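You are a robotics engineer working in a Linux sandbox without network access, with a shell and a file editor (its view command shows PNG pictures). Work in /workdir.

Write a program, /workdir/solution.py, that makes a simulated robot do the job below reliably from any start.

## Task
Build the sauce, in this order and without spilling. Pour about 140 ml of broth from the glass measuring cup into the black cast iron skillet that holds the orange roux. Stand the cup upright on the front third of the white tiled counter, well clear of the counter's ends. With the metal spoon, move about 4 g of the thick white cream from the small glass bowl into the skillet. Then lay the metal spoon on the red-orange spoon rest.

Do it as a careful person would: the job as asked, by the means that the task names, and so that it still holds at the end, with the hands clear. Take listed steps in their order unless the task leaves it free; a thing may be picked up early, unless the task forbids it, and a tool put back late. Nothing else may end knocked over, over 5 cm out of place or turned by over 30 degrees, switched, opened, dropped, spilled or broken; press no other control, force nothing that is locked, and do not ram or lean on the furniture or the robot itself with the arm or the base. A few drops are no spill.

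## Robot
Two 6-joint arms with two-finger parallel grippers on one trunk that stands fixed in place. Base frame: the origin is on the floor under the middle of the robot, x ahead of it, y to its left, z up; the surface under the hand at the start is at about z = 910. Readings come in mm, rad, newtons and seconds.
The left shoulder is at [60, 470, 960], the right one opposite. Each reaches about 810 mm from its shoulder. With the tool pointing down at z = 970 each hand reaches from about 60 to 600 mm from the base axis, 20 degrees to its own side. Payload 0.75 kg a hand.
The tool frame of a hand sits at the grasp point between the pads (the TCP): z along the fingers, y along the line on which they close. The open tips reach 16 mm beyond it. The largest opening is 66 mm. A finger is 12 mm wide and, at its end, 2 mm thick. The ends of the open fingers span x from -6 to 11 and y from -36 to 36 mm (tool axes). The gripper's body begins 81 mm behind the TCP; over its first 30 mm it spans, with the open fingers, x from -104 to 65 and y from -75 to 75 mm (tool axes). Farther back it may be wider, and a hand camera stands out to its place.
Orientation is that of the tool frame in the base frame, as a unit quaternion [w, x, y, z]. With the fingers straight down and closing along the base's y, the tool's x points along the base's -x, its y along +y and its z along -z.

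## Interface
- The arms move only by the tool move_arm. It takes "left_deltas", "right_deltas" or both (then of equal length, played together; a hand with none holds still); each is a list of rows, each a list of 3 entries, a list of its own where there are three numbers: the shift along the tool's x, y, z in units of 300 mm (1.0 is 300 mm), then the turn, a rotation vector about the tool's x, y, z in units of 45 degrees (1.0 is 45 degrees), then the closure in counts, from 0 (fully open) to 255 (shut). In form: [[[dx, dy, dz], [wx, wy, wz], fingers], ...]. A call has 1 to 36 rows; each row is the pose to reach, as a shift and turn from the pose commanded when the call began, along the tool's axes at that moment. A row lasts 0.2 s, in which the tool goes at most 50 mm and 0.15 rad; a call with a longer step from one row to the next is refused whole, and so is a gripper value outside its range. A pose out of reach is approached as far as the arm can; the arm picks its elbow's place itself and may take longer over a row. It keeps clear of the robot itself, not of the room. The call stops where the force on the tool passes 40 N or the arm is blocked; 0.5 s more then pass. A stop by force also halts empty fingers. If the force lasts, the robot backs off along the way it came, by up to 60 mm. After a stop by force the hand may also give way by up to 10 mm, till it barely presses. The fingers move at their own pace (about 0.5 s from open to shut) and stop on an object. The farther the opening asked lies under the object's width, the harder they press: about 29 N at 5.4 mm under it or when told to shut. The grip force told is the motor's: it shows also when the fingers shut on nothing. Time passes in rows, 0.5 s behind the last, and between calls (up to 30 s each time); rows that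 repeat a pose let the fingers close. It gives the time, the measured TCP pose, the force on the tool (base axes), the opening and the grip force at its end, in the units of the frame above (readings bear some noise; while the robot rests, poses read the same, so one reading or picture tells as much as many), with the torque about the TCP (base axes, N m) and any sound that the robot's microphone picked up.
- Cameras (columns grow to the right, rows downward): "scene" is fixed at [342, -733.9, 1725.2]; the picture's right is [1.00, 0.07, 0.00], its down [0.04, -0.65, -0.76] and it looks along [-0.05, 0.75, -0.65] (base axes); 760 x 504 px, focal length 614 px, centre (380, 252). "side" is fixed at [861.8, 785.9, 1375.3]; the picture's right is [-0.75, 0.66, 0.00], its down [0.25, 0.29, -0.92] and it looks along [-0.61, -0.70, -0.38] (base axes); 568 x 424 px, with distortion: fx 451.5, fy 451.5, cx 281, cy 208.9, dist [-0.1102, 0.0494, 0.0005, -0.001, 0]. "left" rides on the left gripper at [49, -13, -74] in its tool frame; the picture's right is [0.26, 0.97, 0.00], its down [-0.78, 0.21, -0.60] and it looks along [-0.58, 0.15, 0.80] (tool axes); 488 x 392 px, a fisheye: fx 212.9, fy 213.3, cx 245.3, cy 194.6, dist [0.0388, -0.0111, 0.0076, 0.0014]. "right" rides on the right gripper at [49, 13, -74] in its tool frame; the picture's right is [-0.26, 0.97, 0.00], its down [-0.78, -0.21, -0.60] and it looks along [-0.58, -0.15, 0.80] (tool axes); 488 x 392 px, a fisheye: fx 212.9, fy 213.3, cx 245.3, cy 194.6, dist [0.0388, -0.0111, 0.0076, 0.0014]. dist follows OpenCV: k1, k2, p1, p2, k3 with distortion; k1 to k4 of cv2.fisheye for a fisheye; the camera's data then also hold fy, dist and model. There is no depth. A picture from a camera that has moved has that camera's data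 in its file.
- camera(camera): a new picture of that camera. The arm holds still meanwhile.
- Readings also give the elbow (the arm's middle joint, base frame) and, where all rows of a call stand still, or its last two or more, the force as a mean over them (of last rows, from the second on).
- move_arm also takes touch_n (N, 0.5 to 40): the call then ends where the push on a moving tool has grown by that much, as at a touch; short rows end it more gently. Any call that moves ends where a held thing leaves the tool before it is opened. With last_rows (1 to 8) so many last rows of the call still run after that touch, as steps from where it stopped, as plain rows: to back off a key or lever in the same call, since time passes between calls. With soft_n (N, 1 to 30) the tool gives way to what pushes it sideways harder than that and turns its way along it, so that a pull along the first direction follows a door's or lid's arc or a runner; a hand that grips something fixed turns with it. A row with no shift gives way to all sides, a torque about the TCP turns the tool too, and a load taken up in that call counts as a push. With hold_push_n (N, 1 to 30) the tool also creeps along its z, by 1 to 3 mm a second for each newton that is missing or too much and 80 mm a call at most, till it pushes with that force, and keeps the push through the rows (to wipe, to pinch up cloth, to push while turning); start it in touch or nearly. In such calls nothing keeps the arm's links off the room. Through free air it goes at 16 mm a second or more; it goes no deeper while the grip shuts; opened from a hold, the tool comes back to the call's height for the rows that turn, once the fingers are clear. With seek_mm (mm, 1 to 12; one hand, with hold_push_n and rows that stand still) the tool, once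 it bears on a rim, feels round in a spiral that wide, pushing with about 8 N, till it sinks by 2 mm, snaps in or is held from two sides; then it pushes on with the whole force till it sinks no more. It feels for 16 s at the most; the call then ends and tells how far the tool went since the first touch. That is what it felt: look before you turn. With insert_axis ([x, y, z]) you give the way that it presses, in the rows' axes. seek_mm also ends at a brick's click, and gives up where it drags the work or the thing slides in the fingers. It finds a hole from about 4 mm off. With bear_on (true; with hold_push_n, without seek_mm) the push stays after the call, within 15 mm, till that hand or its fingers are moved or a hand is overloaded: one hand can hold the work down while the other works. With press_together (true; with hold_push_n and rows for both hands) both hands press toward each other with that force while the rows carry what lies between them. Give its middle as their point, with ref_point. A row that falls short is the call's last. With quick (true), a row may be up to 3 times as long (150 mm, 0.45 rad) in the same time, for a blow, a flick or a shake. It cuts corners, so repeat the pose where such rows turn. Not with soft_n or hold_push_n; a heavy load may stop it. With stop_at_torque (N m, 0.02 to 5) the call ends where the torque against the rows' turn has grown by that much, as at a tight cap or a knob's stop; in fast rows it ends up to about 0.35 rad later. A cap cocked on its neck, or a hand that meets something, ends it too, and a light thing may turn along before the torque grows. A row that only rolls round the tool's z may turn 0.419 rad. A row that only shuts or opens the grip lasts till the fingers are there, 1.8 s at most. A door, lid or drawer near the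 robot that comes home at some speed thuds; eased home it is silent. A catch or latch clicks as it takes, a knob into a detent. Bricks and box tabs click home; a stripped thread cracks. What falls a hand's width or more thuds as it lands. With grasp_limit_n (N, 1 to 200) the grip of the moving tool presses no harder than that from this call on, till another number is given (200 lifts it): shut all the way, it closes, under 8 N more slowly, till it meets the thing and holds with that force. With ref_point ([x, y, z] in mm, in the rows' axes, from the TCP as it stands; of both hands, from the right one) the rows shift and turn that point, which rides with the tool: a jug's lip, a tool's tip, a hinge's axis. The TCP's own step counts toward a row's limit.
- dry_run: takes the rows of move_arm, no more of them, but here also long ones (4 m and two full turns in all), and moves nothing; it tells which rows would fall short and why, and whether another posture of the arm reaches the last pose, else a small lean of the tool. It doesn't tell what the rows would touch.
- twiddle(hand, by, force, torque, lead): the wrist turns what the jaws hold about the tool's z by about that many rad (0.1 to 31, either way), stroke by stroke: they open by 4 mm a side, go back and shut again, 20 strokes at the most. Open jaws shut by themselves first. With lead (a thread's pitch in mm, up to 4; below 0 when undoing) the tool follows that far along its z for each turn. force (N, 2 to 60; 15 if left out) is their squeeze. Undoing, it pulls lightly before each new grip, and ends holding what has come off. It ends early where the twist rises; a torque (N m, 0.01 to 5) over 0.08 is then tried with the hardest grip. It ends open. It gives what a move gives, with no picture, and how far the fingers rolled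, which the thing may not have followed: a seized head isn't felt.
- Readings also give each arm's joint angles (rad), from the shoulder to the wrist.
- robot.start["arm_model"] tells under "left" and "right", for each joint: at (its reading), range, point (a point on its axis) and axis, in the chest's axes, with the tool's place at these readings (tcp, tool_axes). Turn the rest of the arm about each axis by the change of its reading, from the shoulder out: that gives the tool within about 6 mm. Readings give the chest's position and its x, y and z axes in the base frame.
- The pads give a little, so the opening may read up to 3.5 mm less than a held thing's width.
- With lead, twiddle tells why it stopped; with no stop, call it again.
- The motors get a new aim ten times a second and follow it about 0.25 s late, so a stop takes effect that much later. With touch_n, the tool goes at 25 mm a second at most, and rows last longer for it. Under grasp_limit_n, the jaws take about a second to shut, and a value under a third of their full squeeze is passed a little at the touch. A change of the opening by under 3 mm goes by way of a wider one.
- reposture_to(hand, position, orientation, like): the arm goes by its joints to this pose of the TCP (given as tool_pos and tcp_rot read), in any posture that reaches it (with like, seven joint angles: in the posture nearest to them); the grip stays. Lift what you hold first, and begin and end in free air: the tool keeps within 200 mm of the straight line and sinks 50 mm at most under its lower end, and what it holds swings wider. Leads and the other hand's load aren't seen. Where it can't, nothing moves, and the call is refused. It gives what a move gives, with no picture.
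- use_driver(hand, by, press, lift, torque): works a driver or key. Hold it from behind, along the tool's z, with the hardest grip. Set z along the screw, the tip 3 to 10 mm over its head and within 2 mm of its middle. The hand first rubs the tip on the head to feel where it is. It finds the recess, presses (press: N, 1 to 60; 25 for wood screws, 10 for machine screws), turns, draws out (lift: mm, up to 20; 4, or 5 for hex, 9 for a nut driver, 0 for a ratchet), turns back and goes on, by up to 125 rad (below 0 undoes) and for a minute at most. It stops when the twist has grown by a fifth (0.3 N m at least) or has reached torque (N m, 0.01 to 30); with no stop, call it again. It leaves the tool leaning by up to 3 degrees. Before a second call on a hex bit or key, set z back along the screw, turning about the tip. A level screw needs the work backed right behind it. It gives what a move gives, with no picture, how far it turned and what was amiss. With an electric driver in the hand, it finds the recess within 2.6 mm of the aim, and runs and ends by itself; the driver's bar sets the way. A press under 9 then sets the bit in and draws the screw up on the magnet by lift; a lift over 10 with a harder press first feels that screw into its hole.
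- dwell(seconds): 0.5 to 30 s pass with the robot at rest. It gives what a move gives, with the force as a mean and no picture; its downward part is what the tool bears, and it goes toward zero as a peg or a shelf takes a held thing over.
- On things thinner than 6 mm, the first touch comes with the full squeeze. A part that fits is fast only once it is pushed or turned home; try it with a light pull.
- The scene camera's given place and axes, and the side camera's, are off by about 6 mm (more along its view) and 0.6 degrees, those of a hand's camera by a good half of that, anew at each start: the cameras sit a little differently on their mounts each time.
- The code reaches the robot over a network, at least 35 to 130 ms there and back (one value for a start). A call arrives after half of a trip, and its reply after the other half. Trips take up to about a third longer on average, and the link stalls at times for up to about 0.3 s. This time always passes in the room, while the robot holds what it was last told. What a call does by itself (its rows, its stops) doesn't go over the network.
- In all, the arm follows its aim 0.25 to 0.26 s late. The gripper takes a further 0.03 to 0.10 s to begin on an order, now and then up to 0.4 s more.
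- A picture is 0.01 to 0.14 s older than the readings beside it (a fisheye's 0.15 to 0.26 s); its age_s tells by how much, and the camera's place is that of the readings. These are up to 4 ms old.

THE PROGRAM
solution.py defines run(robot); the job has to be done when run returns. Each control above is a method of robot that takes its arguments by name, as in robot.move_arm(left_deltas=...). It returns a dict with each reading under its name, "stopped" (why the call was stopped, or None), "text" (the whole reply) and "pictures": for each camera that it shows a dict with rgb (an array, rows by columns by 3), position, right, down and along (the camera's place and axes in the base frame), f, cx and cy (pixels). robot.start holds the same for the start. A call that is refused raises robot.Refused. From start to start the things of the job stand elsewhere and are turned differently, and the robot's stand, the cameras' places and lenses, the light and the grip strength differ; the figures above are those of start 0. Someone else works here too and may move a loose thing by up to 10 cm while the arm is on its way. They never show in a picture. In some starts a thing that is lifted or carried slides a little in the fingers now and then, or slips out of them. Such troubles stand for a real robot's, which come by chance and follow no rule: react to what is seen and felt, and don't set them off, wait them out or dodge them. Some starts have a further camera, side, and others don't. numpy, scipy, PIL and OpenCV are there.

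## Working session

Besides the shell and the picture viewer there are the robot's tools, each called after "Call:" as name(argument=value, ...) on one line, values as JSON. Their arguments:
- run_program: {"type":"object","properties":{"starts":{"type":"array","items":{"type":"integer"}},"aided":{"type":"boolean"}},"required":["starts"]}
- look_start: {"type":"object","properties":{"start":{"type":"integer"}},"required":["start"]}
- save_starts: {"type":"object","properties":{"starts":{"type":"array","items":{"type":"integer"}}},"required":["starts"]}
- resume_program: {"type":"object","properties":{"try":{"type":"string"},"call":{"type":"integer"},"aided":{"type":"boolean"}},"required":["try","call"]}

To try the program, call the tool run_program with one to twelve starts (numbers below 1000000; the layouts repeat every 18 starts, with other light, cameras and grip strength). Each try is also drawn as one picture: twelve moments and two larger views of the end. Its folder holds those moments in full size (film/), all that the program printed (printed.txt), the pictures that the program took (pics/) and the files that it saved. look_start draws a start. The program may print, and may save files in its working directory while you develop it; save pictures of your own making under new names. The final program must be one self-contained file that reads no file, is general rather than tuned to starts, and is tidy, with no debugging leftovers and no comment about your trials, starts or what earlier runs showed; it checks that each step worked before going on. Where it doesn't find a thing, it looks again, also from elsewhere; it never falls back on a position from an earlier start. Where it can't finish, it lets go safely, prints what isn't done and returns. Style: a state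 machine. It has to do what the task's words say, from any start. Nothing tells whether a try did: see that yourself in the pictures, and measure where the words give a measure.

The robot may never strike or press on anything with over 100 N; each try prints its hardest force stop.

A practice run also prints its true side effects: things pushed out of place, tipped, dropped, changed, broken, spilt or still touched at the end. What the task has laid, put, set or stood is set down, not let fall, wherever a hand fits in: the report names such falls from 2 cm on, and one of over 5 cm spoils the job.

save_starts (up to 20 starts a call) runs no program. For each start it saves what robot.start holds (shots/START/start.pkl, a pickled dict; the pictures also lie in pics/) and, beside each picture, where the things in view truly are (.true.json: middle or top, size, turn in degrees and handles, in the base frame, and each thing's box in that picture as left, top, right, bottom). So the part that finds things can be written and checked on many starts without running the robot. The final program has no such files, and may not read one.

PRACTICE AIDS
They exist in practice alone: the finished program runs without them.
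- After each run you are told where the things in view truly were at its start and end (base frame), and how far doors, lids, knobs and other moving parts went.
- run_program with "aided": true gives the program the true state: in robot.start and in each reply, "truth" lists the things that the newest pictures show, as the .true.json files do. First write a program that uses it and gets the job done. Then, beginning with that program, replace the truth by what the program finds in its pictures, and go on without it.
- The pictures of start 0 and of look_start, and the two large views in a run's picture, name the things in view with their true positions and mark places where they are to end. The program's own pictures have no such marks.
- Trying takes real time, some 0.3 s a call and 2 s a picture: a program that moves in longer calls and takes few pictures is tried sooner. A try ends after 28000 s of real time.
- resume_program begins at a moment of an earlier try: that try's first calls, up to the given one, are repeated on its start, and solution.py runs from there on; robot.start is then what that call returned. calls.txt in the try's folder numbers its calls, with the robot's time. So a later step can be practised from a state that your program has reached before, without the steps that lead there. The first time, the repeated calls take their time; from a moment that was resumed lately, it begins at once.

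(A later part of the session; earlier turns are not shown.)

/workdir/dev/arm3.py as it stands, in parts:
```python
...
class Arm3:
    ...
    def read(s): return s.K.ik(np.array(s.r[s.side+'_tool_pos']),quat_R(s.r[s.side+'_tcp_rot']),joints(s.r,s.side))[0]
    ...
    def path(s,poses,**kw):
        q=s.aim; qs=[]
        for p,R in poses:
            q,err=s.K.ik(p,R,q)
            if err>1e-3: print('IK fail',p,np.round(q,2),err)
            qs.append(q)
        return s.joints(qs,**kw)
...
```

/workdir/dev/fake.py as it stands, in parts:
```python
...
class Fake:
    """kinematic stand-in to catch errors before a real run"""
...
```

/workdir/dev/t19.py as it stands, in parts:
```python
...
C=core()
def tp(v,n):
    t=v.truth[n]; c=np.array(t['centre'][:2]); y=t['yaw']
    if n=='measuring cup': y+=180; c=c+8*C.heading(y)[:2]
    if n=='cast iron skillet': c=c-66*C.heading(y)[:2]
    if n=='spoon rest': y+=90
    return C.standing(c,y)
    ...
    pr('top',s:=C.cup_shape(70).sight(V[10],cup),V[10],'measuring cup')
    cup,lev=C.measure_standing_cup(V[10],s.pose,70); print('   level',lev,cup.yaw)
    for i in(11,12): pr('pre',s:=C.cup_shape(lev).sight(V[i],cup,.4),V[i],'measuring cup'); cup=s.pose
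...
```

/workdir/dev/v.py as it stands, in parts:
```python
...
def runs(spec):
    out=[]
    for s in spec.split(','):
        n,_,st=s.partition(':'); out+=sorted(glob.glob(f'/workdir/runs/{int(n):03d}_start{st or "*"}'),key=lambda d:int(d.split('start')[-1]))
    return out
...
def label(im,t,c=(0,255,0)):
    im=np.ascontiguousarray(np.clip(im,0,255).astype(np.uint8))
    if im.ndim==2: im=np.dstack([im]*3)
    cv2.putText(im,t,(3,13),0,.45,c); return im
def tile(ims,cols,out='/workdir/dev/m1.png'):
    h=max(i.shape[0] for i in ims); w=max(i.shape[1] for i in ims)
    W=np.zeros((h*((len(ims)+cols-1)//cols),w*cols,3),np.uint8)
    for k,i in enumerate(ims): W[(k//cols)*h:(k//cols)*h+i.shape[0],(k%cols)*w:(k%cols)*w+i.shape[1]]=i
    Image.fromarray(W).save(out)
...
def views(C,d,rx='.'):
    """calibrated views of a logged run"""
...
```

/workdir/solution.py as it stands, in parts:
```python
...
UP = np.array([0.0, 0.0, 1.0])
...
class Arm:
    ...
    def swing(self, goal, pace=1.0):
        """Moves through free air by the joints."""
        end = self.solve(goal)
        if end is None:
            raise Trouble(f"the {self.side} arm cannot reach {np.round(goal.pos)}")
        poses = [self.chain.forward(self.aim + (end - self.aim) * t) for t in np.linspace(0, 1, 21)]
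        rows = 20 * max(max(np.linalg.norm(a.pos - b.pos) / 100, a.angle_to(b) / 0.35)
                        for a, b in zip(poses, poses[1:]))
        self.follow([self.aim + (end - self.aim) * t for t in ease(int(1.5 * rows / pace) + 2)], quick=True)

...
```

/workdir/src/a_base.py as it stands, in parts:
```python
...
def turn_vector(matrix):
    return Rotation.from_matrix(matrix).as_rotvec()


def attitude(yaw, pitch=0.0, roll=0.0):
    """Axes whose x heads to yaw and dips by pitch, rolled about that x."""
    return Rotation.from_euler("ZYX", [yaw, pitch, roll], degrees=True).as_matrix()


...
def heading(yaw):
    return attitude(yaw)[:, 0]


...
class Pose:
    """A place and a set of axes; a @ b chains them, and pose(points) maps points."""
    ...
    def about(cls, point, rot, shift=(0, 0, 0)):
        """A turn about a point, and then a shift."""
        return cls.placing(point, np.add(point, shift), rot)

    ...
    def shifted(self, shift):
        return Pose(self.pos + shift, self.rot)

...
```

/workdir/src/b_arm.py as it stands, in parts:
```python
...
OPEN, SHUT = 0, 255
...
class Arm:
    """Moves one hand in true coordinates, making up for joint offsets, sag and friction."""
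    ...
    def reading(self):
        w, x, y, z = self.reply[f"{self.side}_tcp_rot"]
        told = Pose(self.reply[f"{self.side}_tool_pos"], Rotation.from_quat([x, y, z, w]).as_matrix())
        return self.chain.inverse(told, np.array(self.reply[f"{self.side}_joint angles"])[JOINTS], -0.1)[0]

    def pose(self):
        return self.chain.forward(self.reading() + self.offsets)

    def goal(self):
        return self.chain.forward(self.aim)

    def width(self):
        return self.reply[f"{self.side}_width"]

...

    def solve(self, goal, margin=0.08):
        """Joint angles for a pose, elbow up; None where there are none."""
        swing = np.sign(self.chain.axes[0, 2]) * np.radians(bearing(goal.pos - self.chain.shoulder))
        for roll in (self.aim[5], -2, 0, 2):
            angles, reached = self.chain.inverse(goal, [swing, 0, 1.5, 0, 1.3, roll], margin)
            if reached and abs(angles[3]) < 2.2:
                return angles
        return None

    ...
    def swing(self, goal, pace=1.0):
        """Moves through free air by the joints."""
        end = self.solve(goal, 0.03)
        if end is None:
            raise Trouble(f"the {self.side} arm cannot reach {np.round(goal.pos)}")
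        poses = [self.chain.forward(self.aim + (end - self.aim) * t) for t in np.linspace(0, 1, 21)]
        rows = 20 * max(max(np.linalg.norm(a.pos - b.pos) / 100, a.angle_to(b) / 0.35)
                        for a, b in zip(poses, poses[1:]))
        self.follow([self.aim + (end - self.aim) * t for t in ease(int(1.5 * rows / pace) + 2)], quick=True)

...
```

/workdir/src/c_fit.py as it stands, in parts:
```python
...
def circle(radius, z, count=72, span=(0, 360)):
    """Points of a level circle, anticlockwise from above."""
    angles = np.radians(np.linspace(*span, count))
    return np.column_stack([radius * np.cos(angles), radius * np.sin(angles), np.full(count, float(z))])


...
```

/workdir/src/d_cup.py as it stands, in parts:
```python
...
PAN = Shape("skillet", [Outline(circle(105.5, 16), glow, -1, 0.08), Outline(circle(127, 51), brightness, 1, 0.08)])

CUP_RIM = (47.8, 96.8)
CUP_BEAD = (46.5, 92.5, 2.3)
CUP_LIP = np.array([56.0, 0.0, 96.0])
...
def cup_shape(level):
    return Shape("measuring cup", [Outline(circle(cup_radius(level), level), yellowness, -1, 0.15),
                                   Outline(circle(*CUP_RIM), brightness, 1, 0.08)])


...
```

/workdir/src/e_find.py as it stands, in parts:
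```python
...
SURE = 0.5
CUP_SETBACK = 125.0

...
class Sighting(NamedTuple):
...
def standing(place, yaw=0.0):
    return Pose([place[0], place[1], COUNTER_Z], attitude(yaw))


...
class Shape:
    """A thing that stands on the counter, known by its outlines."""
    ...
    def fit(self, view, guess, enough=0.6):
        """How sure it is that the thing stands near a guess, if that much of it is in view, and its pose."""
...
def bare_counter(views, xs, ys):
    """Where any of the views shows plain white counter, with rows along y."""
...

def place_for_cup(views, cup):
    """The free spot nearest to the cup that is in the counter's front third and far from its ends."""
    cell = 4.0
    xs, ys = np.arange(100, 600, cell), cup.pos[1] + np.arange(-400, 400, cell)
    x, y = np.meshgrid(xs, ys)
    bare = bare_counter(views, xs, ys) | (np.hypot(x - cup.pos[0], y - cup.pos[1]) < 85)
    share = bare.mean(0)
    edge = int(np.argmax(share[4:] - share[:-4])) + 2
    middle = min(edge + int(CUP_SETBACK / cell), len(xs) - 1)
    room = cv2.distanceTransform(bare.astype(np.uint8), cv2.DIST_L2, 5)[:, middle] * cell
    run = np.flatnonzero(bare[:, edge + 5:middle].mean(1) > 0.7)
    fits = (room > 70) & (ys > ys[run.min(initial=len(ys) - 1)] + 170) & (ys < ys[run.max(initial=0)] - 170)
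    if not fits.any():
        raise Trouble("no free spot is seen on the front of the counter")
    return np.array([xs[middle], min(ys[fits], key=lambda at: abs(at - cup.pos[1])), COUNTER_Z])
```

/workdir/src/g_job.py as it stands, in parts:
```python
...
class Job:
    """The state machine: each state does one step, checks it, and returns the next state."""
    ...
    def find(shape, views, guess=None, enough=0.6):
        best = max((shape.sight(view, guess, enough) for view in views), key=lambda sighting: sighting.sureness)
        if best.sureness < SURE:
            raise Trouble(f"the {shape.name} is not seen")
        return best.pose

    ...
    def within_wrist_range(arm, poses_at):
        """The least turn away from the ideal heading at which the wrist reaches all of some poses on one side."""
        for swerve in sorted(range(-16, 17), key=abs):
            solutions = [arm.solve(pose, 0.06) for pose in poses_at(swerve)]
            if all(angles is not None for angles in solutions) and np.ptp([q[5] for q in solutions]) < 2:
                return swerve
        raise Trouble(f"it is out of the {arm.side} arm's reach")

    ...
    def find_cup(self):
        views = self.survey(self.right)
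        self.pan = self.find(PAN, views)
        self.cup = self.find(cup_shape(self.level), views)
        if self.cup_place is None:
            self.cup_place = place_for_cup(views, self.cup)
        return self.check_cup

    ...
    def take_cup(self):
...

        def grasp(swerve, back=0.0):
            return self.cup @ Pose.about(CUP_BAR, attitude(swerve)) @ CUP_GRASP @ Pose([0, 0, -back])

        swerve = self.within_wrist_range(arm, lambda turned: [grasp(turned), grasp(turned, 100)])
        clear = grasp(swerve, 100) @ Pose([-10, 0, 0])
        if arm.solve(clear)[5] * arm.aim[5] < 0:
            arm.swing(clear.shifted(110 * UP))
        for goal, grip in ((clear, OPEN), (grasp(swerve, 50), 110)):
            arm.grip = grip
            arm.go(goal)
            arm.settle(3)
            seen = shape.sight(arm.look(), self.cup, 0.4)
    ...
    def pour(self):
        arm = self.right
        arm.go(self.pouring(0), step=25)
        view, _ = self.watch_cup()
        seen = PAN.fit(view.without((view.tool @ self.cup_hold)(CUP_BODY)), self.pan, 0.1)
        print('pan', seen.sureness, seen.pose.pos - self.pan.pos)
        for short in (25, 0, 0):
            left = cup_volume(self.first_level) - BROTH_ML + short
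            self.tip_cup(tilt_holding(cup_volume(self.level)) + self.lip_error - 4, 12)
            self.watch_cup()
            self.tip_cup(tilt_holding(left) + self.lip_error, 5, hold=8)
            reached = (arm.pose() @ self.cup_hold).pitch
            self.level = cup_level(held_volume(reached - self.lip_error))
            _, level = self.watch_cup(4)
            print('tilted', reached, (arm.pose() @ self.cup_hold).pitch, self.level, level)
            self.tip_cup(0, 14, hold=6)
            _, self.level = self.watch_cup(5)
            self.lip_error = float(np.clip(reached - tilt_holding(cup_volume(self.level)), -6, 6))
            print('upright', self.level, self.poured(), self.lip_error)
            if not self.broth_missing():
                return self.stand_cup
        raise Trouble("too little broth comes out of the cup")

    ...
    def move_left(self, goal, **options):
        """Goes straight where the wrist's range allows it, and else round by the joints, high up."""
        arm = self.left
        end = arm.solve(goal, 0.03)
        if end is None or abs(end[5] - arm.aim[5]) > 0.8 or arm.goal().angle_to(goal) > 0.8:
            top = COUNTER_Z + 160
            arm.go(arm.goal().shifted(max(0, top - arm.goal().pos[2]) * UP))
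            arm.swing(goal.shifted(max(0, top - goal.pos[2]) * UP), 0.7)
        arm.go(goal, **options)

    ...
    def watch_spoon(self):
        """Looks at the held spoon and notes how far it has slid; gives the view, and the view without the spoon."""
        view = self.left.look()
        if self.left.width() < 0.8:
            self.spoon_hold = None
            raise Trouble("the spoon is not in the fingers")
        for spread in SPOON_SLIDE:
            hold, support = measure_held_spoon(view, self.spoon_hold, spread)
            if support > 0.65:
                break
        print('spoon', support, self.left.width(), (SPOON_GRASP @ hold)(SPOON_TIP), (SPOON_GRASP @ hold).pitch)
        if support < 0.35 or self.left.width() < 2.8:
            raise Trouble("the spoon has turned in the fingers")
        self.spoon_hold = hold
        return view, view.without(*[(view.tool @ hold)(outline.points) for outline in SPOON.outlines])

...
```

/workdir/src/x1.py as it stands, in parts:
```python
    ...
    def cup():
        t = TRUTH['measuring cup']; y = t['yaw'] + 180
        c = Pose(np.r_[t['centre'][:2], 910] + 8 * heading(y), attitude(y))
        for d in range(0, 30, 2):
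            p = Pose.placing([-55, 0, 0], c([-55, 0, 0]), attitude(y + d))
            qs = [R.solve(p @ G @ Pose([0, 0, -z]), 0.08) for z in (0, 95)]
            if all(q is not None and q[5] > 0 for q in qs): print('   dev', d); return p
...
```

```bash
cd /workdir/dev; cat > t20.py <<'E'
from t19 import *
ims=[]
for d in runs(sys.argv[1]):
    R=views(C,d,'r:survey')[:6]; cup=C.Job.find(C.cup_shape(70),R)
    xs,ys=np.arange(100,600,2.),cup.pos[1]+np.arange(-400,400,2.)
    im=np.dstack([C.bare_counter(R,xs,ys)*255]*3).astype(np.uint8); p=C.place_for_cup(R,cup)
    for q,c in((p,(255,0,0)),(cup.pos,(0,200,0))): cv2.circle(im,(int((q[0]-100)/2),int((q[1]-ys[0])/2)),24,c)
    ims.append(label(im,d[-8:])); print(d,p,cup.pos,tp(R[-1],'measuring cup').pos)
tile(ims,6)
E
python t20.py 23; sed -i 's/^    cup,lev=C.measure_standing_cup(V\[10\],s.pose,70)/    C.CUP_FROM_ABOVE.outlines=[o for o in C.CUP_FROM_ABOVE.outlines if o.points[:,0].max()<50]; cup,lev=C.measure_standing_cup(V[10],s.pose,70)/' t19.py; time python t19.py
```

```text
/workdir/runs/023_start0 [ 332.   -267.82  910.  ] [ 367.68 -195.82  912.12] [ 375.66 -204.34  910.  ]
/workdir/runs/023_start2 [ 348.   -225.63  910.  ] [ 384.77 -149.63  911.33] [ 375.66 -154.34  910.  ]
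/workdir/runs/023_start8 [ 336.  -270.4  910. ] [ 373.22 -198.4   913.78] [ 375.66 -204.34  910.  ]
/workdir/runs/023_start16 [ 384.   -343.84  910.  ] [ 426.95 -343.84  909.84] [ 425.66 -354.34  910.  ]
cast iron skillet ['0.12!', '0.75', '0.51', '0.86', '0.06!']
measuring cup ['0.23', '0.77', '0.54', '0.79', '0.56']
spoon rest ['0.92', '0.13!', '0.70', '0.76', '0.91']
prep bowl ['0.39', '0.95', '0.62', '0.95', '0.62']
spoon ['0.89', '0.93', '0.89', '0.00', '0.81']
place [ 332.   -267.82  910.  ] [ 367.68 -195.82  912.12]
   top          0/10 cuptop    0.90 [-4.9  7.9  1.2] -45.0
   level 73.37105968866774 44.629707252843026
   pre          0/11 cupfar    0.57 [-4.   8.1 -0.3] -0.4
   pre          0/12 cuppre    0.55 [-4.3  8.  -0.4] -0.4
   hold [-0.4 -0.5 -1.3] -0.4 0.0 0.2 0 0.78
   hold 0/14 cuplift [-0.2 -0.5 -1.2] -0.3 -0.1 2.9 3 73.1 0.75
   hold 0/15 cupover [-0.9 -0.4 -1.8] -0.3 0.6 1.1 1 73.2 0.63
   pan          0/15 cupover   0.34 [-14.6   0.   -0.3] 135.0
      moved [0.0, 0.0, 0.0, 0.0]
   hold 0/16 cuptilt [-0.5 -0.3 -1.2] -0.3 0.2 15.6 16 73.4 0.54
   pan          0/16 cuptilt   0.00 [-13.5   0.5  -0.5] 135.0
      moved [0.0, 0.0, 0.0, 0.0]
   hold 0/17 cupback [-0.4 -0.2 -1.1] -0.1 0.2 0.1 0 72.5 0.56
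   spoon 0/22 spoonlift 0.37 [105.2   -1.28  25.15] -5.9 88 load 0.0
   spoon 0/23 bowlfar 0.48 [98.45  1.12 22.69] -5.3 90 load 0.0
   bowl         0/23 bowlfar   0.97 [14.6  6.7  0.7] 90.0
   spoon 0/24 bowlpre 0.45 [97.74  0.2  22.67] 24.4 95 load 0.0
   bowl         0/24 bowlpre   0.83 [14.   5.4 -0.2] 90.0
   spoon 0/25 tipup 0.42 [98.71 -3.86 10.82] -11.5 88 load 0.0
   bowl         0/25 tipup     0.86 [14.5  6.2  1.8] 90.0
   spoon 0/26 restfar 0.46 [95.97 -0.71 -1.85] 10.5 91 load 0.0
   rest         0/26 restfar   0.47 [9.9 6.7 0.4] -0.3
   spoon 0/27 restpre 0.34 [96.55  1.74  1.18] 8.1 91 load 0.0
   rest         0/27 restpre   0.89 [8.1 5.  3.5] -1.2
   rest         0/28 restend   0.85 [10.4  6.2  3.8] -0.2
   spoon        0/28 restend   0.62 [13.   6.4  0.7] -1.2
cast iron skillet ['0.06!', '0.65', '0.41', '0.90', '0.08!']
measuring cup ['0.27', '0.97', '0.58', '0.89', '0.49']
spoon rest ['0.90', '0.32!', '0.82', '0.98', '0.67']
prep bowl ['0.71', '0.90', '0.70', '0.92', '0.69']
spoon ['0.80', '0.55!', '0.84', '0.85', '0.77']
place [ 348.   -225.63  910.  ] [ 384.77 -149.63  911.33]
   top          2/10 cuptop    0.69 [10.5  5.3  2.7] -45.0
   level 73.10654881509211 43.273936198467524
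   pre          2/11 cupfar    0.54 [8.2 0.8 2. ] -1.7
   pre          2/12 cuppre    0.48 [9.2 1.8 1.3] -1.7
   hold [-0.1 -7.5 -1. ] -6.4 0.0 0.3 0 0.66
   hold 2/14 cuplift [-0.2 -7.4 -1.2] -6.3 0.2 2.7 3 73.0 0.64
   hold 2/15 cupover [-1.3 -6.8 -2.6] -6.0 1.2 1.1 1 73.5 0.6
   pan          2/15 cupover   0.21 [ 5.3 -2.7 -1.7] 135.0
      moved [0.0, 0.0, 0.0, 0.0]
   hold 2/16 cuptilt [-1.4 -7.4 -2.4] -6.5 1.2 15.7 15 73.5 0.6
   pan          2/16 cuptilt   0.00 [ 3.9 -2.9 -1.3] 135.0
      moved [0.0, 0.0, 0.0, 0.0]
   hold 2/17 cupback [-1.7 -7.  -2.6] -6.1 1.4 0.6 0 73.4 0.53
   spoon 2/22 spoonlift 0.86 [117.27   1.04  11.64] 3.9 3 load 0.0
   spoon 2/23 bowlfar 0.73 [112.24   0.04 -17.66] 19.4 15 load 0.2
   bowl         2/23 bowlfar   0.95 [ 0.3 -9.2 -2.6] 90.0
   spoon 2/24 bowlpre 0.76 [112.48   0.03 -17.64] 49.5 45 load 0.0
   bowl         2/24 bowlpre   0.62 [ 0.5 -8.6 -3.4] 90.0
   spoon 2/25 tipup 0.76 [112.32   0.42 -18.81] 6.3 1 load 0.8
   bowl         2/25 tipup     0.69 [-0.1 -9.  -1.3] 90.0
   spoon 2/26 restfar 0.76 [112.72   0.17 -18.59] 20.6 16 load 0.0
   rest         2/26 restfar   0.59 [  0.2 -10.6   2.4] -0.7
   spoon 2/27 restpre 0.63 [112.94   0.32 -15.5 ] 18.5 16 load 0.0
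   rest         2/27 restpre   0.89 [  1.  -11.7   4. ] -0.4
   rest         2/28 restend   0.81 [  1.9 -11.5   4.9] 0.1
   spoon        2/28 restend   0.60 [  2.5 -10.4  10. ] 0.4
cast iron skillet ['0.10!', '0.70', '0.46', '0.82', '0.07!']
measuring cup ['0.27', '0.83', '0.56', '0.77', '0.56']
spoon rest ['0.92', '0.07!', '0.68', '0.72', '0.95']
prep bowl ['0.34!', '0.81', '0.53', '0.99', '0.88']
spoon ['0.89', '0.91', '0.85', '0.00!', '0.81']
place [ 336.  -270.4  910. ] [ 373.22 -198.4   913.78]
   top          8/10 cuptop    0.83 [0.2 6.4 3.2] -45.0
   level 73.29779012326406 44.498014469556566
   pre          8/11 cupfar    0.58 [-2.3  2.6  4.1] -0.5
   pre          8/12 cuppre    0.47 [-0.3  4.3  2.8] -0.5
   hold [-0.4  0.4  0.3] 0.3 0.1 0.3 0 0.67
   hold 8/14 cuplift [-0.9  0.2 -0.1] 0.1 0.7 3.2 3 73.2 0.59
   hold 8/15 cupover [-1.6  0.3 -0.7] 0.2 1.3 0.7 1 72.7 0.64
   pan          8/15 cupover   0.00 [-8.1 -1.8  0.8] 135.0
      moved [0.0, 0.0, 0.0, 0.0]
   hold 8/16 cuptilt [-2.2  0.2 -0.9] 0.0 1.6 16.4 16 73.3 0.45
   pan          8/16 cuptilt   0.00 [-7.4 -1.8  1.1] 135.0
      moved [0.0, 0.0, 0.0, 0.0]
   hold 8/17 cupback [-1.4  0.4  0.3] 0.2 1.0 0.2 0 72.2 0.41
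   spoon 8/22 spoonlift 0.89 [114.11   0.03  18.29] -1.3 0 load 0.1
   spoon 8/23 bowlfar 0.74 [114.26   0.25  18.51] -1.1 1 load 1.2
   bowl         8/23 bowlfar   0.93 [ 1.6  4.1 -0.2] 18.0
   spoon 8/24 bowlpre 0.92 [114.42   0.29  17.77] 30.0 30 load 0.0
   bowl         8/24 bowlpre   0.72 [ 1.4  3.1 -1.1] 18.0
   spoon 8/25 tipup 0.7 [114.47   0.22  17.13] -13.9 14 load 2.1
   bowl         8/25 tipup     0.77 [2.2 4.3 0.3] 18.0
   spoon 8/26 restfar 0.79 [114.49   0.26  16.7 ] 0.6 1 load 1.4
   rest         8/26 restfar   0.56 [-0.6  4.1  2.4] -1.0
   spoon 8/27 restpre 0.95 [114.63   0.2   16.48] 0.7 0 load 0.3
   rest         8/27 restpre   0.84 [-2.7  2.6  3.7] -0.9
   rest         8/28 restend   0.91 [-1.3  2.9  3.7] -0.1
   spoon        8/28 restend   0.75 [-1.1  2.8  7.1] -0.7
cast iron skillet ['0.39', '0.68', '0.73', '0.81', '0.66']
measuring cup ['0.51', '0.34', '0.27', '0.46', '0.84']
spoon rest ['0.85', '0.97', '0.96', '0.96', '0.93']
prep bowl ['0.32!', '0.71', '0.46', '0.64', '0.25!']
spoon ['0.46!', '0.72', '0.71', '0.03!', '0.44!']
place [ 384.   -343.84  910.  ] [ 426.95 -343.84  909.84]
   top          16/10 cuptop   0.86 [ 2.3 12.3  0.4] -45.0
   level 73.08027858354063 44.8734292580117
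   pre          16/11 cupfar   0.54 [-0.   8.6  1.7] -0.1
   pre          16/12 cuppre   0.48 [ 1.2 10.1  0. ] -0.1
   hold [0.2 1.9 0.1] 1.5 -0.1 -0.3 0 0.54
   hold 16/14 cuplift [-0.8  1.3 -1.8] 1.1 1.2 3.0 3 73.4 0.59
   hold 16/15 cupover [-1.3  1.2 -2.1] 1.0 1.5 1.5 1 72.8 0.62
   pan          16/15 cupover  0.56 [-7.9  4.2 -1.1] 135.0
      moved [0.0, 0.0, 0.0, 0.0]
   hold 16/16 cuptilt [-1.3  1.  -1.8] 0.8 1.4 16.6 16 73.1 0.61
   pan          16/16 cuptilt  0.00 [-10.7   4.6  -1.7] 135.0
      moved [0.0, 0.0, 0.0, 0.0]
   hold 16/17 cupback [-1.7  1.3 -2.5] 1.1 1.9 2.0 1 73.5 0.54
   spoon 16/22 spoonlift 0.74 [121.85  -0.11  18.99] -0.2 2 load 0.0
   spoon 16/23 bowlfar 0.7 [121.5    0.05  18.7 ] -0.9 2 load 1.5
   bowl         16/23 bowlfar  0.93 [10.2 -3.2 -0. ] 90.0
   spoon 16/24 bowlpre 0.84 [121.69   0.4   18.19] 29.9 30 load 0.0
   bowl         16/24 bowlpre  0.65 [ 9.3 -2.9 -2.2] 90.0
   spoon 16/25 tipup 0.71 [121.51   0.65  17.79] -13.4 13 load 3.2
   bowl         16/25 tipup    0.73 [10.4 -2.4  1.3] 90.0
   spoon 16/26 restfar 0.65 [121.45   0.71  18.09] 0.2 2 load 0.5
   rest         16/26 restfar  0.58 [9.8 0.9 3.4] -0.7
   spoon 16/27 restpre 0.77 [121.58   0.82  17.8 ] 0.2 2 load 0.0
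   rest         16/27 restpre  0.94 [ 6.4 -0.8  5.3] -0.5
   rest         16/28 restend  0.89 [ 9.1 -0.5  4.9] -0.0
   spoon        16/28 restend  0.70 [ 9.7 -1.2  9.2] 0.4
real	0m55.375s
user	1m24.720s
sys	0m0.962s
```

View /workdir/dev/m1.png

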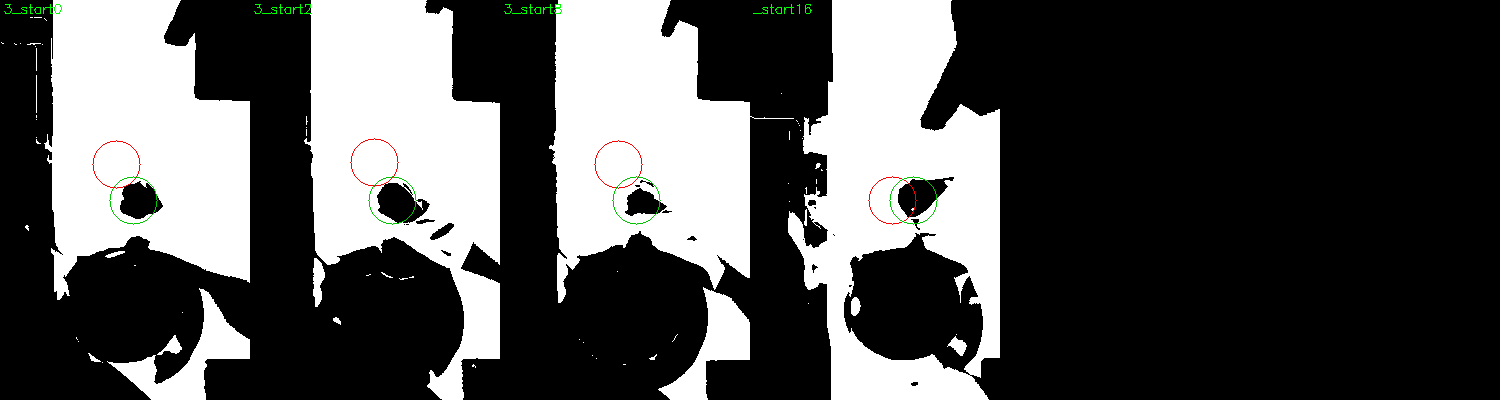

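```bash
cd /workdir; python - <<'E'
p='src/e_find.py'; s=open(p).read()
s=s.replace("def place_for_cup(views, cup):","def place_for_cup(views, cup, pan):")
s=s.replace("    run = np.flatnonzero(bare[:, edge + 5:middle].mean(1) > 0.7)\n    fits = (room > 70) & (ys > ys[run.min(initial=len(ys) - 1)] + 170) & (ys < ys[run.max(initial=0)] - 170)\n",
"    run = np.r_[ys[bare[:, edge + 5:middle].mean(1) > 0.7], pan.pos[1]]\n    fits = (room > 70) & (ys > run.min() + 170) & (ys < run.max() - 170)\n")
s=s.replace("CUP_SETBACK = 125.0","CUP_SETBACK = 132.0")
open(p,'w').write(s)
p='src/g_job.py'; s=open(p).read()
s=s.replace("place_for_cup(views, self.cup)","place_for_cup(views, self.cup, self.pan)")
s=s.replace("seen = PAN.fit(view.without","seen = PAN_RIM.fit(view.without")
s=s.replace("if support < 0.35 or self.left.width() < 2.8","if support < 0.4 or self.left.width() < 2.5")
s=s.replace("        print('","        dbg('").replace("            print('","            dbg('")
open(p,'w').write(s)
p='src/d_cup.py'; s=open(p).read()
s=s.replace("\nCUP_RIM = ","PAN_RIM = Shape(\"skillet\", PAN.outlines[1:])\n\nCUP_RIM = ",1).replace("0.08)])\n\nPAN_RIM","0.08)])\nPAN_RIM")
open(p,'w').write(s)
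E
cat > src/z_rec.py <<'E'


# ================================================================ development wrapper
import pickle as _pickle, time as _time, traceback as _tb, inspect as _inspect
np.set_printoptions(suppress=True, linewidth=220, precision=2)
LOG = []
JOBS = []
_NAMES = ('measuring cup', 'spoon', 'prep bowl', 'spoon rest', 'cast iron skillet', 'front counter')
TRUTH = {}
_OUT = []
_print = print
def dbg(*a):
    if not _OUT: _OUT.append(open('debug.txt', 'w'))
    _print(*[round(float(x), 2) if isinstance(x, (float, np.floating)) else x for x in a], file=_OUT[0], flush=True)
def print(*a):
    _print(*a); dbg('>>>', *a)
def _tag():
    f = _inspect.currentframe(); out = []
    while f:
        if isinstance(f.f_locals.get('self'), Job) and f.f_code.co_name not in ('run', '<lambda>'): out.append(f.f_code.co_name)
        f = f.f_back
    return '.'.join(out[::-1])
def _state():
    j = JOBS[0]; o = {}
    for k, v in j.__dict__.items():
        if isinstance(v, Pose): o[k] = (v.pos.copy(), v.rot.copy())
        elif isinstance(v, (float, np.floating, np.ndarray)): o[k] = v
    return o


class Recorder:
    def __init__(s, robot):
        s._r = robot; s.start = robot.start; s.Refused = robot.Refused; s.n = 0; s.note(robot.start)

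    def note(s, r):
        for t in r.get('truth') or []:
            if t['name'] in _NAMES: TRUTH[t['name']] = t

    def __getattr__(s, name):
        def call(**kw):
            t = _time.time(); r = getattr(s._r, name)(**kw); s.n += 1; s.note(r)
            LOG.append(dict(kind=name, n=s.n, kw=kw, wall=_time.time() - t, tag=_tag(), r=dict(r)))
            if name != 'camera':
                extra = [l for l in r['text'].split('\n') if not l.startswith(('time', 'left_', 'right_', 'chest', 'left joints', 'right joints'))]
                if extra: dbg('   #', s.n, extra)
            return r
        return call


_look, _follow, _grip, _init = Arm.look, Arm.follow, Arm.set_grip, Job.__init__
def _short(n):
    t = TRUTH.get(n)
    return t and (t['centre'], t['yaw'], t['tilt'], t['foot_top_z'][0])
def look(s, *a, **k):
    v = _look(s, *a, **k)
    LOG[-1].update(side=s.side, pos=v.pose.pos, rot=v.pose.rot, reading=s.reading(), offsets=s.offsets.copy(), mount=(s.mount.pos.copy(), s.mount.rot.copy()), truth=dict(TRUTH), width=s.width(), job=_state())
    dbg(f"   [pic {sum(e['kind']=='camera' for e in LOG)-1} call {LOG[-1]['n']} {s.side} {LOG[-1]['tag']}]", _short('spoon' if s.side == 'left' else 'measuring cup'))
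    return v
def show(s):
    p, g = s.pose(), s.goal(); r = s.reply; e = LOG[-1]
    e.update(side=s.side, pos=p.pos, rot=p.rot, truth=dict(TRUTH))
    dbg(f"   #{e['n']} t={r['time']} w{e['wall']:.0f} {s.side[0]} {e['tag']} aim {np.round(g.pos,1)} err {np.round(p.pos-g.pos,1)} rot {np.round(np.degrees(turn_vector(p.rot@g.rot.T)),1)} F {r[s.side+'_force']} w {s.width()} q {np.round(s.aim,2)}", _short('spoon' if s.side == 'left' else 'measuring cup'))
def follow(s, *a, **k):
    _follow(s, *a, **k); show(s)
def set_grip(s, *a, **k):
    _grip(s, *a, **k); show(s)
def init(s, robot):
    _init(s, robot); JOBS[:] = [s]
Arm.look, Arm.follow, Arm.set_grip, Job.__init__ = look, follow, set_grip, init
_run = run
def run(robot):
    t = _time.time()
    try:
        _run(Recorder(robot))
    except Exception:
        print(_tb.format_exc()[-900:])
    finally:
        _pickle.dump(LOG, open('log.pkl', 'wb')); _pickle.dump(dict(robot.start), open('start.pkl', 'wb'))
        _pickle.dump({a.side: (a.offsets, a.mount.pos, a.mount.rot) for a in (JOBS[0].left, JOBS[0].right)}, open('cal.pkl', 'wb'))
        print('wall', round(_time.time() - t), 'began', _time.strftime('%H:%M:%S', _time.gmtime(t)))
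E
cat > build.sh <<'E'
#!/bin/sh
cd /workdir/src; cat a_base.py c_fit.py e_find.py b_arm.py d_cup.py f_spoon.py g_job.py "$@" > ../solution.py
E
chmod +x build.sh; ./build.sh z_rec.py
cat > dev/fake2.py <<'E'
import sys,os; sys.path.insert(0,'/workdir'); sys.path.insert(0,'/workdir/dev')
from fake import Fake,np
os.chdir('/tmp'); import solution as C
def go(n):
    R=Fake(n); T={t['name']:t for t in R.start['truth']}; R.r['text']='time'
    def tp(n):
        t=T[n]; c=np.array(t['centre'][:2]); y=t['yaw']
        if n=='measuring cup': y+=180; c=c+8*C.heading(y)[:2]
        if n=='cast iron skillet': c=c-66*C.heading(y)[:2]
        if n=='spoon rest': y+=90
        return C.standing(c,y)
    N={'skillet':'cast iron skillet','bowl of cream':'prep bowl'}; W={k:tp(k) for k in('measuring cup','cast iron skillet','spoon','spoon rest','prep bowl')}; S={'level':73.2}
    def sight(s,v,g=None,e=0):
        k=N.get(s.name,s.name); j=C.JOBS[0]
        if k=='spoon' and len(j.undone)==1: return C.Sighting(1,j.spoon)
        if k=='measuring cup' and j.first_level and j.level<70: return C.Sighting(1,j.cup)
        return C.Sighting(1,W[k])
    C.Shape.sight=C.Shape.fit=sight; C.Arm.calibrate=lambda s,v:None
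    C.place_for_cup=lambda v,c,p:c.pos-[20,0,0]; C.measure_standing_cup=lambda v,g,l:(g,73.2 if l==70 else l)
    C.measure_held_cup=lambda v,h,l,ls,sp:(h,l,1); C.measure_held_spoon=lambda v,h,sp:(h,1)
    C.cream_on_spoon=lambda v,h:4. if 'scoop' in C.LOG[-1]['tag'] else 0.
    C.Arm.width=lambda s:5.
    C.LOG.clear(); C._run(C.Recorder(R)); j=C.JOBS[0]
    Q={h:np.array([e['r'][h+'_joint angles'] for e in C.LOG if e['kind']=='move_arm']) for h in('left','right')}
    print(n,'time',R.r['time'],'calls',len(C.LOG),'pics',sum(e['kind']=='camera' for e in C.LOG),'min q4',Q['left'][:,3].min().round(2),Q['right'][:,3].min().round(2),'max',Q['left'][:,3].max().round(2),Q['right'][:,3].max().round(2))
for n in (map(int,sys.argv[1:]) if sys.argv[1:] else range(18)): go(n)
E
cd dev; time python fake2.py 2>&1 | tail -90
```

```text
140 ml of broth are poured, and the cup stands upright.
3.0 g of cream are in the skillet.
The sauce is built.
0 time 158.8 calls 106 pics 38 min q4 0.86 0.84 max 2.44 2.35
140 ml of broth are poured, and the cup stands upright.
3.0 g of cream are in the skillet.
The sauce is built.
1 time 150.4 calls 103 pics 38 min q4 0.86 0.84 max 2.38 2.35
Traceback (most recent call last):
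  File "/workdir/dev/fake2.py", line 26, in <module>
    for n in (map(int,sys.argv[1:]) if sys.argv[1:] else range(18)): go(n)
                                                                     ~~^^^
  File "/workdir/dev/fake2.py", line 23, in go
    C.LOG.clear(); C._run(C.Recorder(R)); j=C.JOBS[0]
                   ~~~~~~^^^^^^^^^^^^^^^
  File "/workdir/solution.py", line 1318, in run
    Job(robot).run()
    ~~~~~~~~~~~~~~^^
  File "/workdir/solution.py", line 907, in run
    state = state()
  File "/workdir/solution.py", line 1009, in take_cup
    if arm.solve(clear)[5] * arm.aim[5] < 0:
       ~~~~~~~~~~~~~~~~^^^
TypeError: 'NoneType' object is not subscriptable
real	0m4.791s
user	0m4.797s
sys	0m0.119s
```

```bash
cd /workdir; python - <<'E'
p='src/g_job.py'; s=open(p).read()
s=s.replace('''        def grasp(swerve, back=0.0):
            return self.cup @ Pose.about(CUP_BAR, attitude(swerve)) @ CUP_GRASP @ Pose([0, 0, -back])

        swerve = self.within_wrist_range(arm, lambda turned: [grasp(turned), grasp(turned, 100)])
        clear = grasp(swerve, 100) @ Pose([-10, 0, 0])
        if arm.solve(clear)[5] * arm.aim[5] < 0:
            arm.swing(clear.shifted(110 * UP))
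        for goal, grip in ((clear, OPEN), (grasp(swerve, 50), 110)):
            arm.grip = grip
            arm.go(goal)
''','''        def grasp(swerve, back=0.0):
            return self.cup @ Pose.about(CUP_BAR, attitude(swerve)) @ CUP_GRASP @ Pose([0, 0, -back])

        swerve = self.within_wrist_range(arm, lambda turned: [grasp(turned), grasp(turned, 100)])
        if abs(arm.solve(grasp(swerve, 100))[5] - arm.aim[5]) > 1:
            arm.swing(grasp(swerve, 100).shifted(100 * UP))
        for back, grip in ((100, OPEN), (50, 110)):
            arm.grip = grip
            arm.go(grasp(swerve, back))
''')
s=s.replace("arm.solve(pose, 0.06)","arm.solve(pose, 0.07)")
open(p,'w').write(s)
p='src/b_arm.py'; s=open(p).read()
s=s.replace("def solve(self, goal, margin=0.08)","def solve(self, goal, margin=0.03)").replace("self.solve(goal, 0.03)","self.solve(goal)")
open(p,'w').write(s)
p='src/g_job.py'; s=open(p).read()
s=s.replace("arm.solve(goal, 0.03)","arm.solve(goal)")
open(p,'w').write(s)
E
./build.sh z_rec.py; cd dev; time python fake2.py 2>&1 | grep -v -E "^140|^3.0|^The sauce"
```

```text
0 time 158.8 calls 106 pics 38 min q4 0.86 0.84 max 2.44 2.35
1 time 150.4 calls 103 pics 38 min q4 0.86 0.84 max 2.38 2.35
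pour: the right arm cannot reach [ 267.  -35. 1087.]
pour: the right arm cannot reach [ 267.  -34. 1088.]
find_cup: the right arm cannot reach [ 380. -100. 1170.]
pour: the right arm cannot reach [ 267.  -34. 1088.]
pour: the right arm cannot reach [ 267.  -34. 1088.]
Not done: the broth is not poured; the cup is not stood at the front of the counter; the cream is not in the skillet; the spoon is not on its rest.
2 time 297.4 calls 195 pics 70 min q4 1.62 0.45 max 1.64 2.21
3 time 151.8 calls 103 pics 38 min q4 0.86 0.86 max 2.28 2.32
4 time 151.8 calls 103 pics 38 min q4 0.86 0.85 max 2.47 2.35
5 time 151.4 calls 102 pics 38 min q4 0.75 0.85 max 2.09 2.52
6 time 148.4 calls 100 pics 38 min q4 0.86 0.86 max 2.44 2.45
7 time 158.6 calls 106 pics 38 min q4 0.86 0.85 max 2.44 2.35
8 time 159.0 calls 106 pics 38 min q4 0.86 0.84 max 2.49 2.35
pour: the right arm cannot reach [ 267.  -35. 1087.]
pour: the right arm cannot reach [ 267.  -34. 1088.]
find_cup: the right arm cannot reach [ 380. -100. 1170.]
pour: the right arm cannot reach [ 267.  -34. 1088.]
pour: the right arm cannot reach [ 267.  -34. 1088.]
Not done: the broth is not poured; the cup is not stood at the front of the counter; the cream is not in the skillet; the spoon is not on its rest.
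9 time 297.6 calls 195 pics 70 min q4 1.62 0.45 max 1.64 2.21
10 time 153.6 calls 105 pics 38 min q4 0.86 0.86 max 1.96 2.32
pour: the right arm cannot reach [ 267.  -35. 1087.]
pour: the right arm cannot reach [ 267.  -34. 1088.]
find_cup: the right arm cannot reach [ 380. -100. 1170.]
pour: the right arm cannot reach [ 267.  -34. 1088.]
pour: the right arm cannot reach [ 267.  -34. 1088.]
Not done: the broth is not poured; the cup is not stood at the front of the counter; the cream is not in the skillet; the spoon is not on its rest.
11 time 297.2 calls 195 pics 70 min q4 1.62 0.45 max 1.64 2.21
pour: the right arm cannot reach [ 368.  -69. 1083.]
pour: the right arm cannot reach [ 368.  -69. 1083.]
find_cup: the right arm cannot reach [ 380. -100. 1170.]
pour: the right arm cannot reach [ 368.  -69. 1083.]
pour: the right arm cannot reach [ 368.  -69. 1083.]
Not done: the broth is not poured; the cup is not stood at the front of the counter; the cream is not in the skillet; the spoon is not on its rest.
12 time 208.8 calls 169 pics 58 min q4 1.62 0.86 max 1.64 2.09
13 time 159.2 calls 106 pics 38 min q4 0.86 0.53 max 2.29 2.23
14 time 162.8 calls 107 pics 38 min q4 0.86 0.53 max 2.29 2.23
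15 time 150.2 calls 103 pics 38 min q4 0.86 0.84 max 2.24 2.35
drop_cream: the left arm cannot reach [ 333.  -64. 1034.]
drop_cream: the left arm cannot reach [ 333.  -64. 1034.]
find_spoon: the left arm cannot reach [ 380.  100. 1170.]
drop_cream: the left arm cannot reach [ 333.  -64. 1034.]
drop_cream: the left arm cannot reach [ 333.  -64. 1034.]
Not done: the cream is not in the skillet; the spoon is not on its rest.
16 time 330.6 calls 237 pics 78 min q4 0.86 0.85 max 2.0 2.45
17 time 151.6 calls 102 pics 38 min q4 0.75 0.45 max 2.5 2.52
real	0m35.445s
user	0m35.196s
sys	0m0.420s
```

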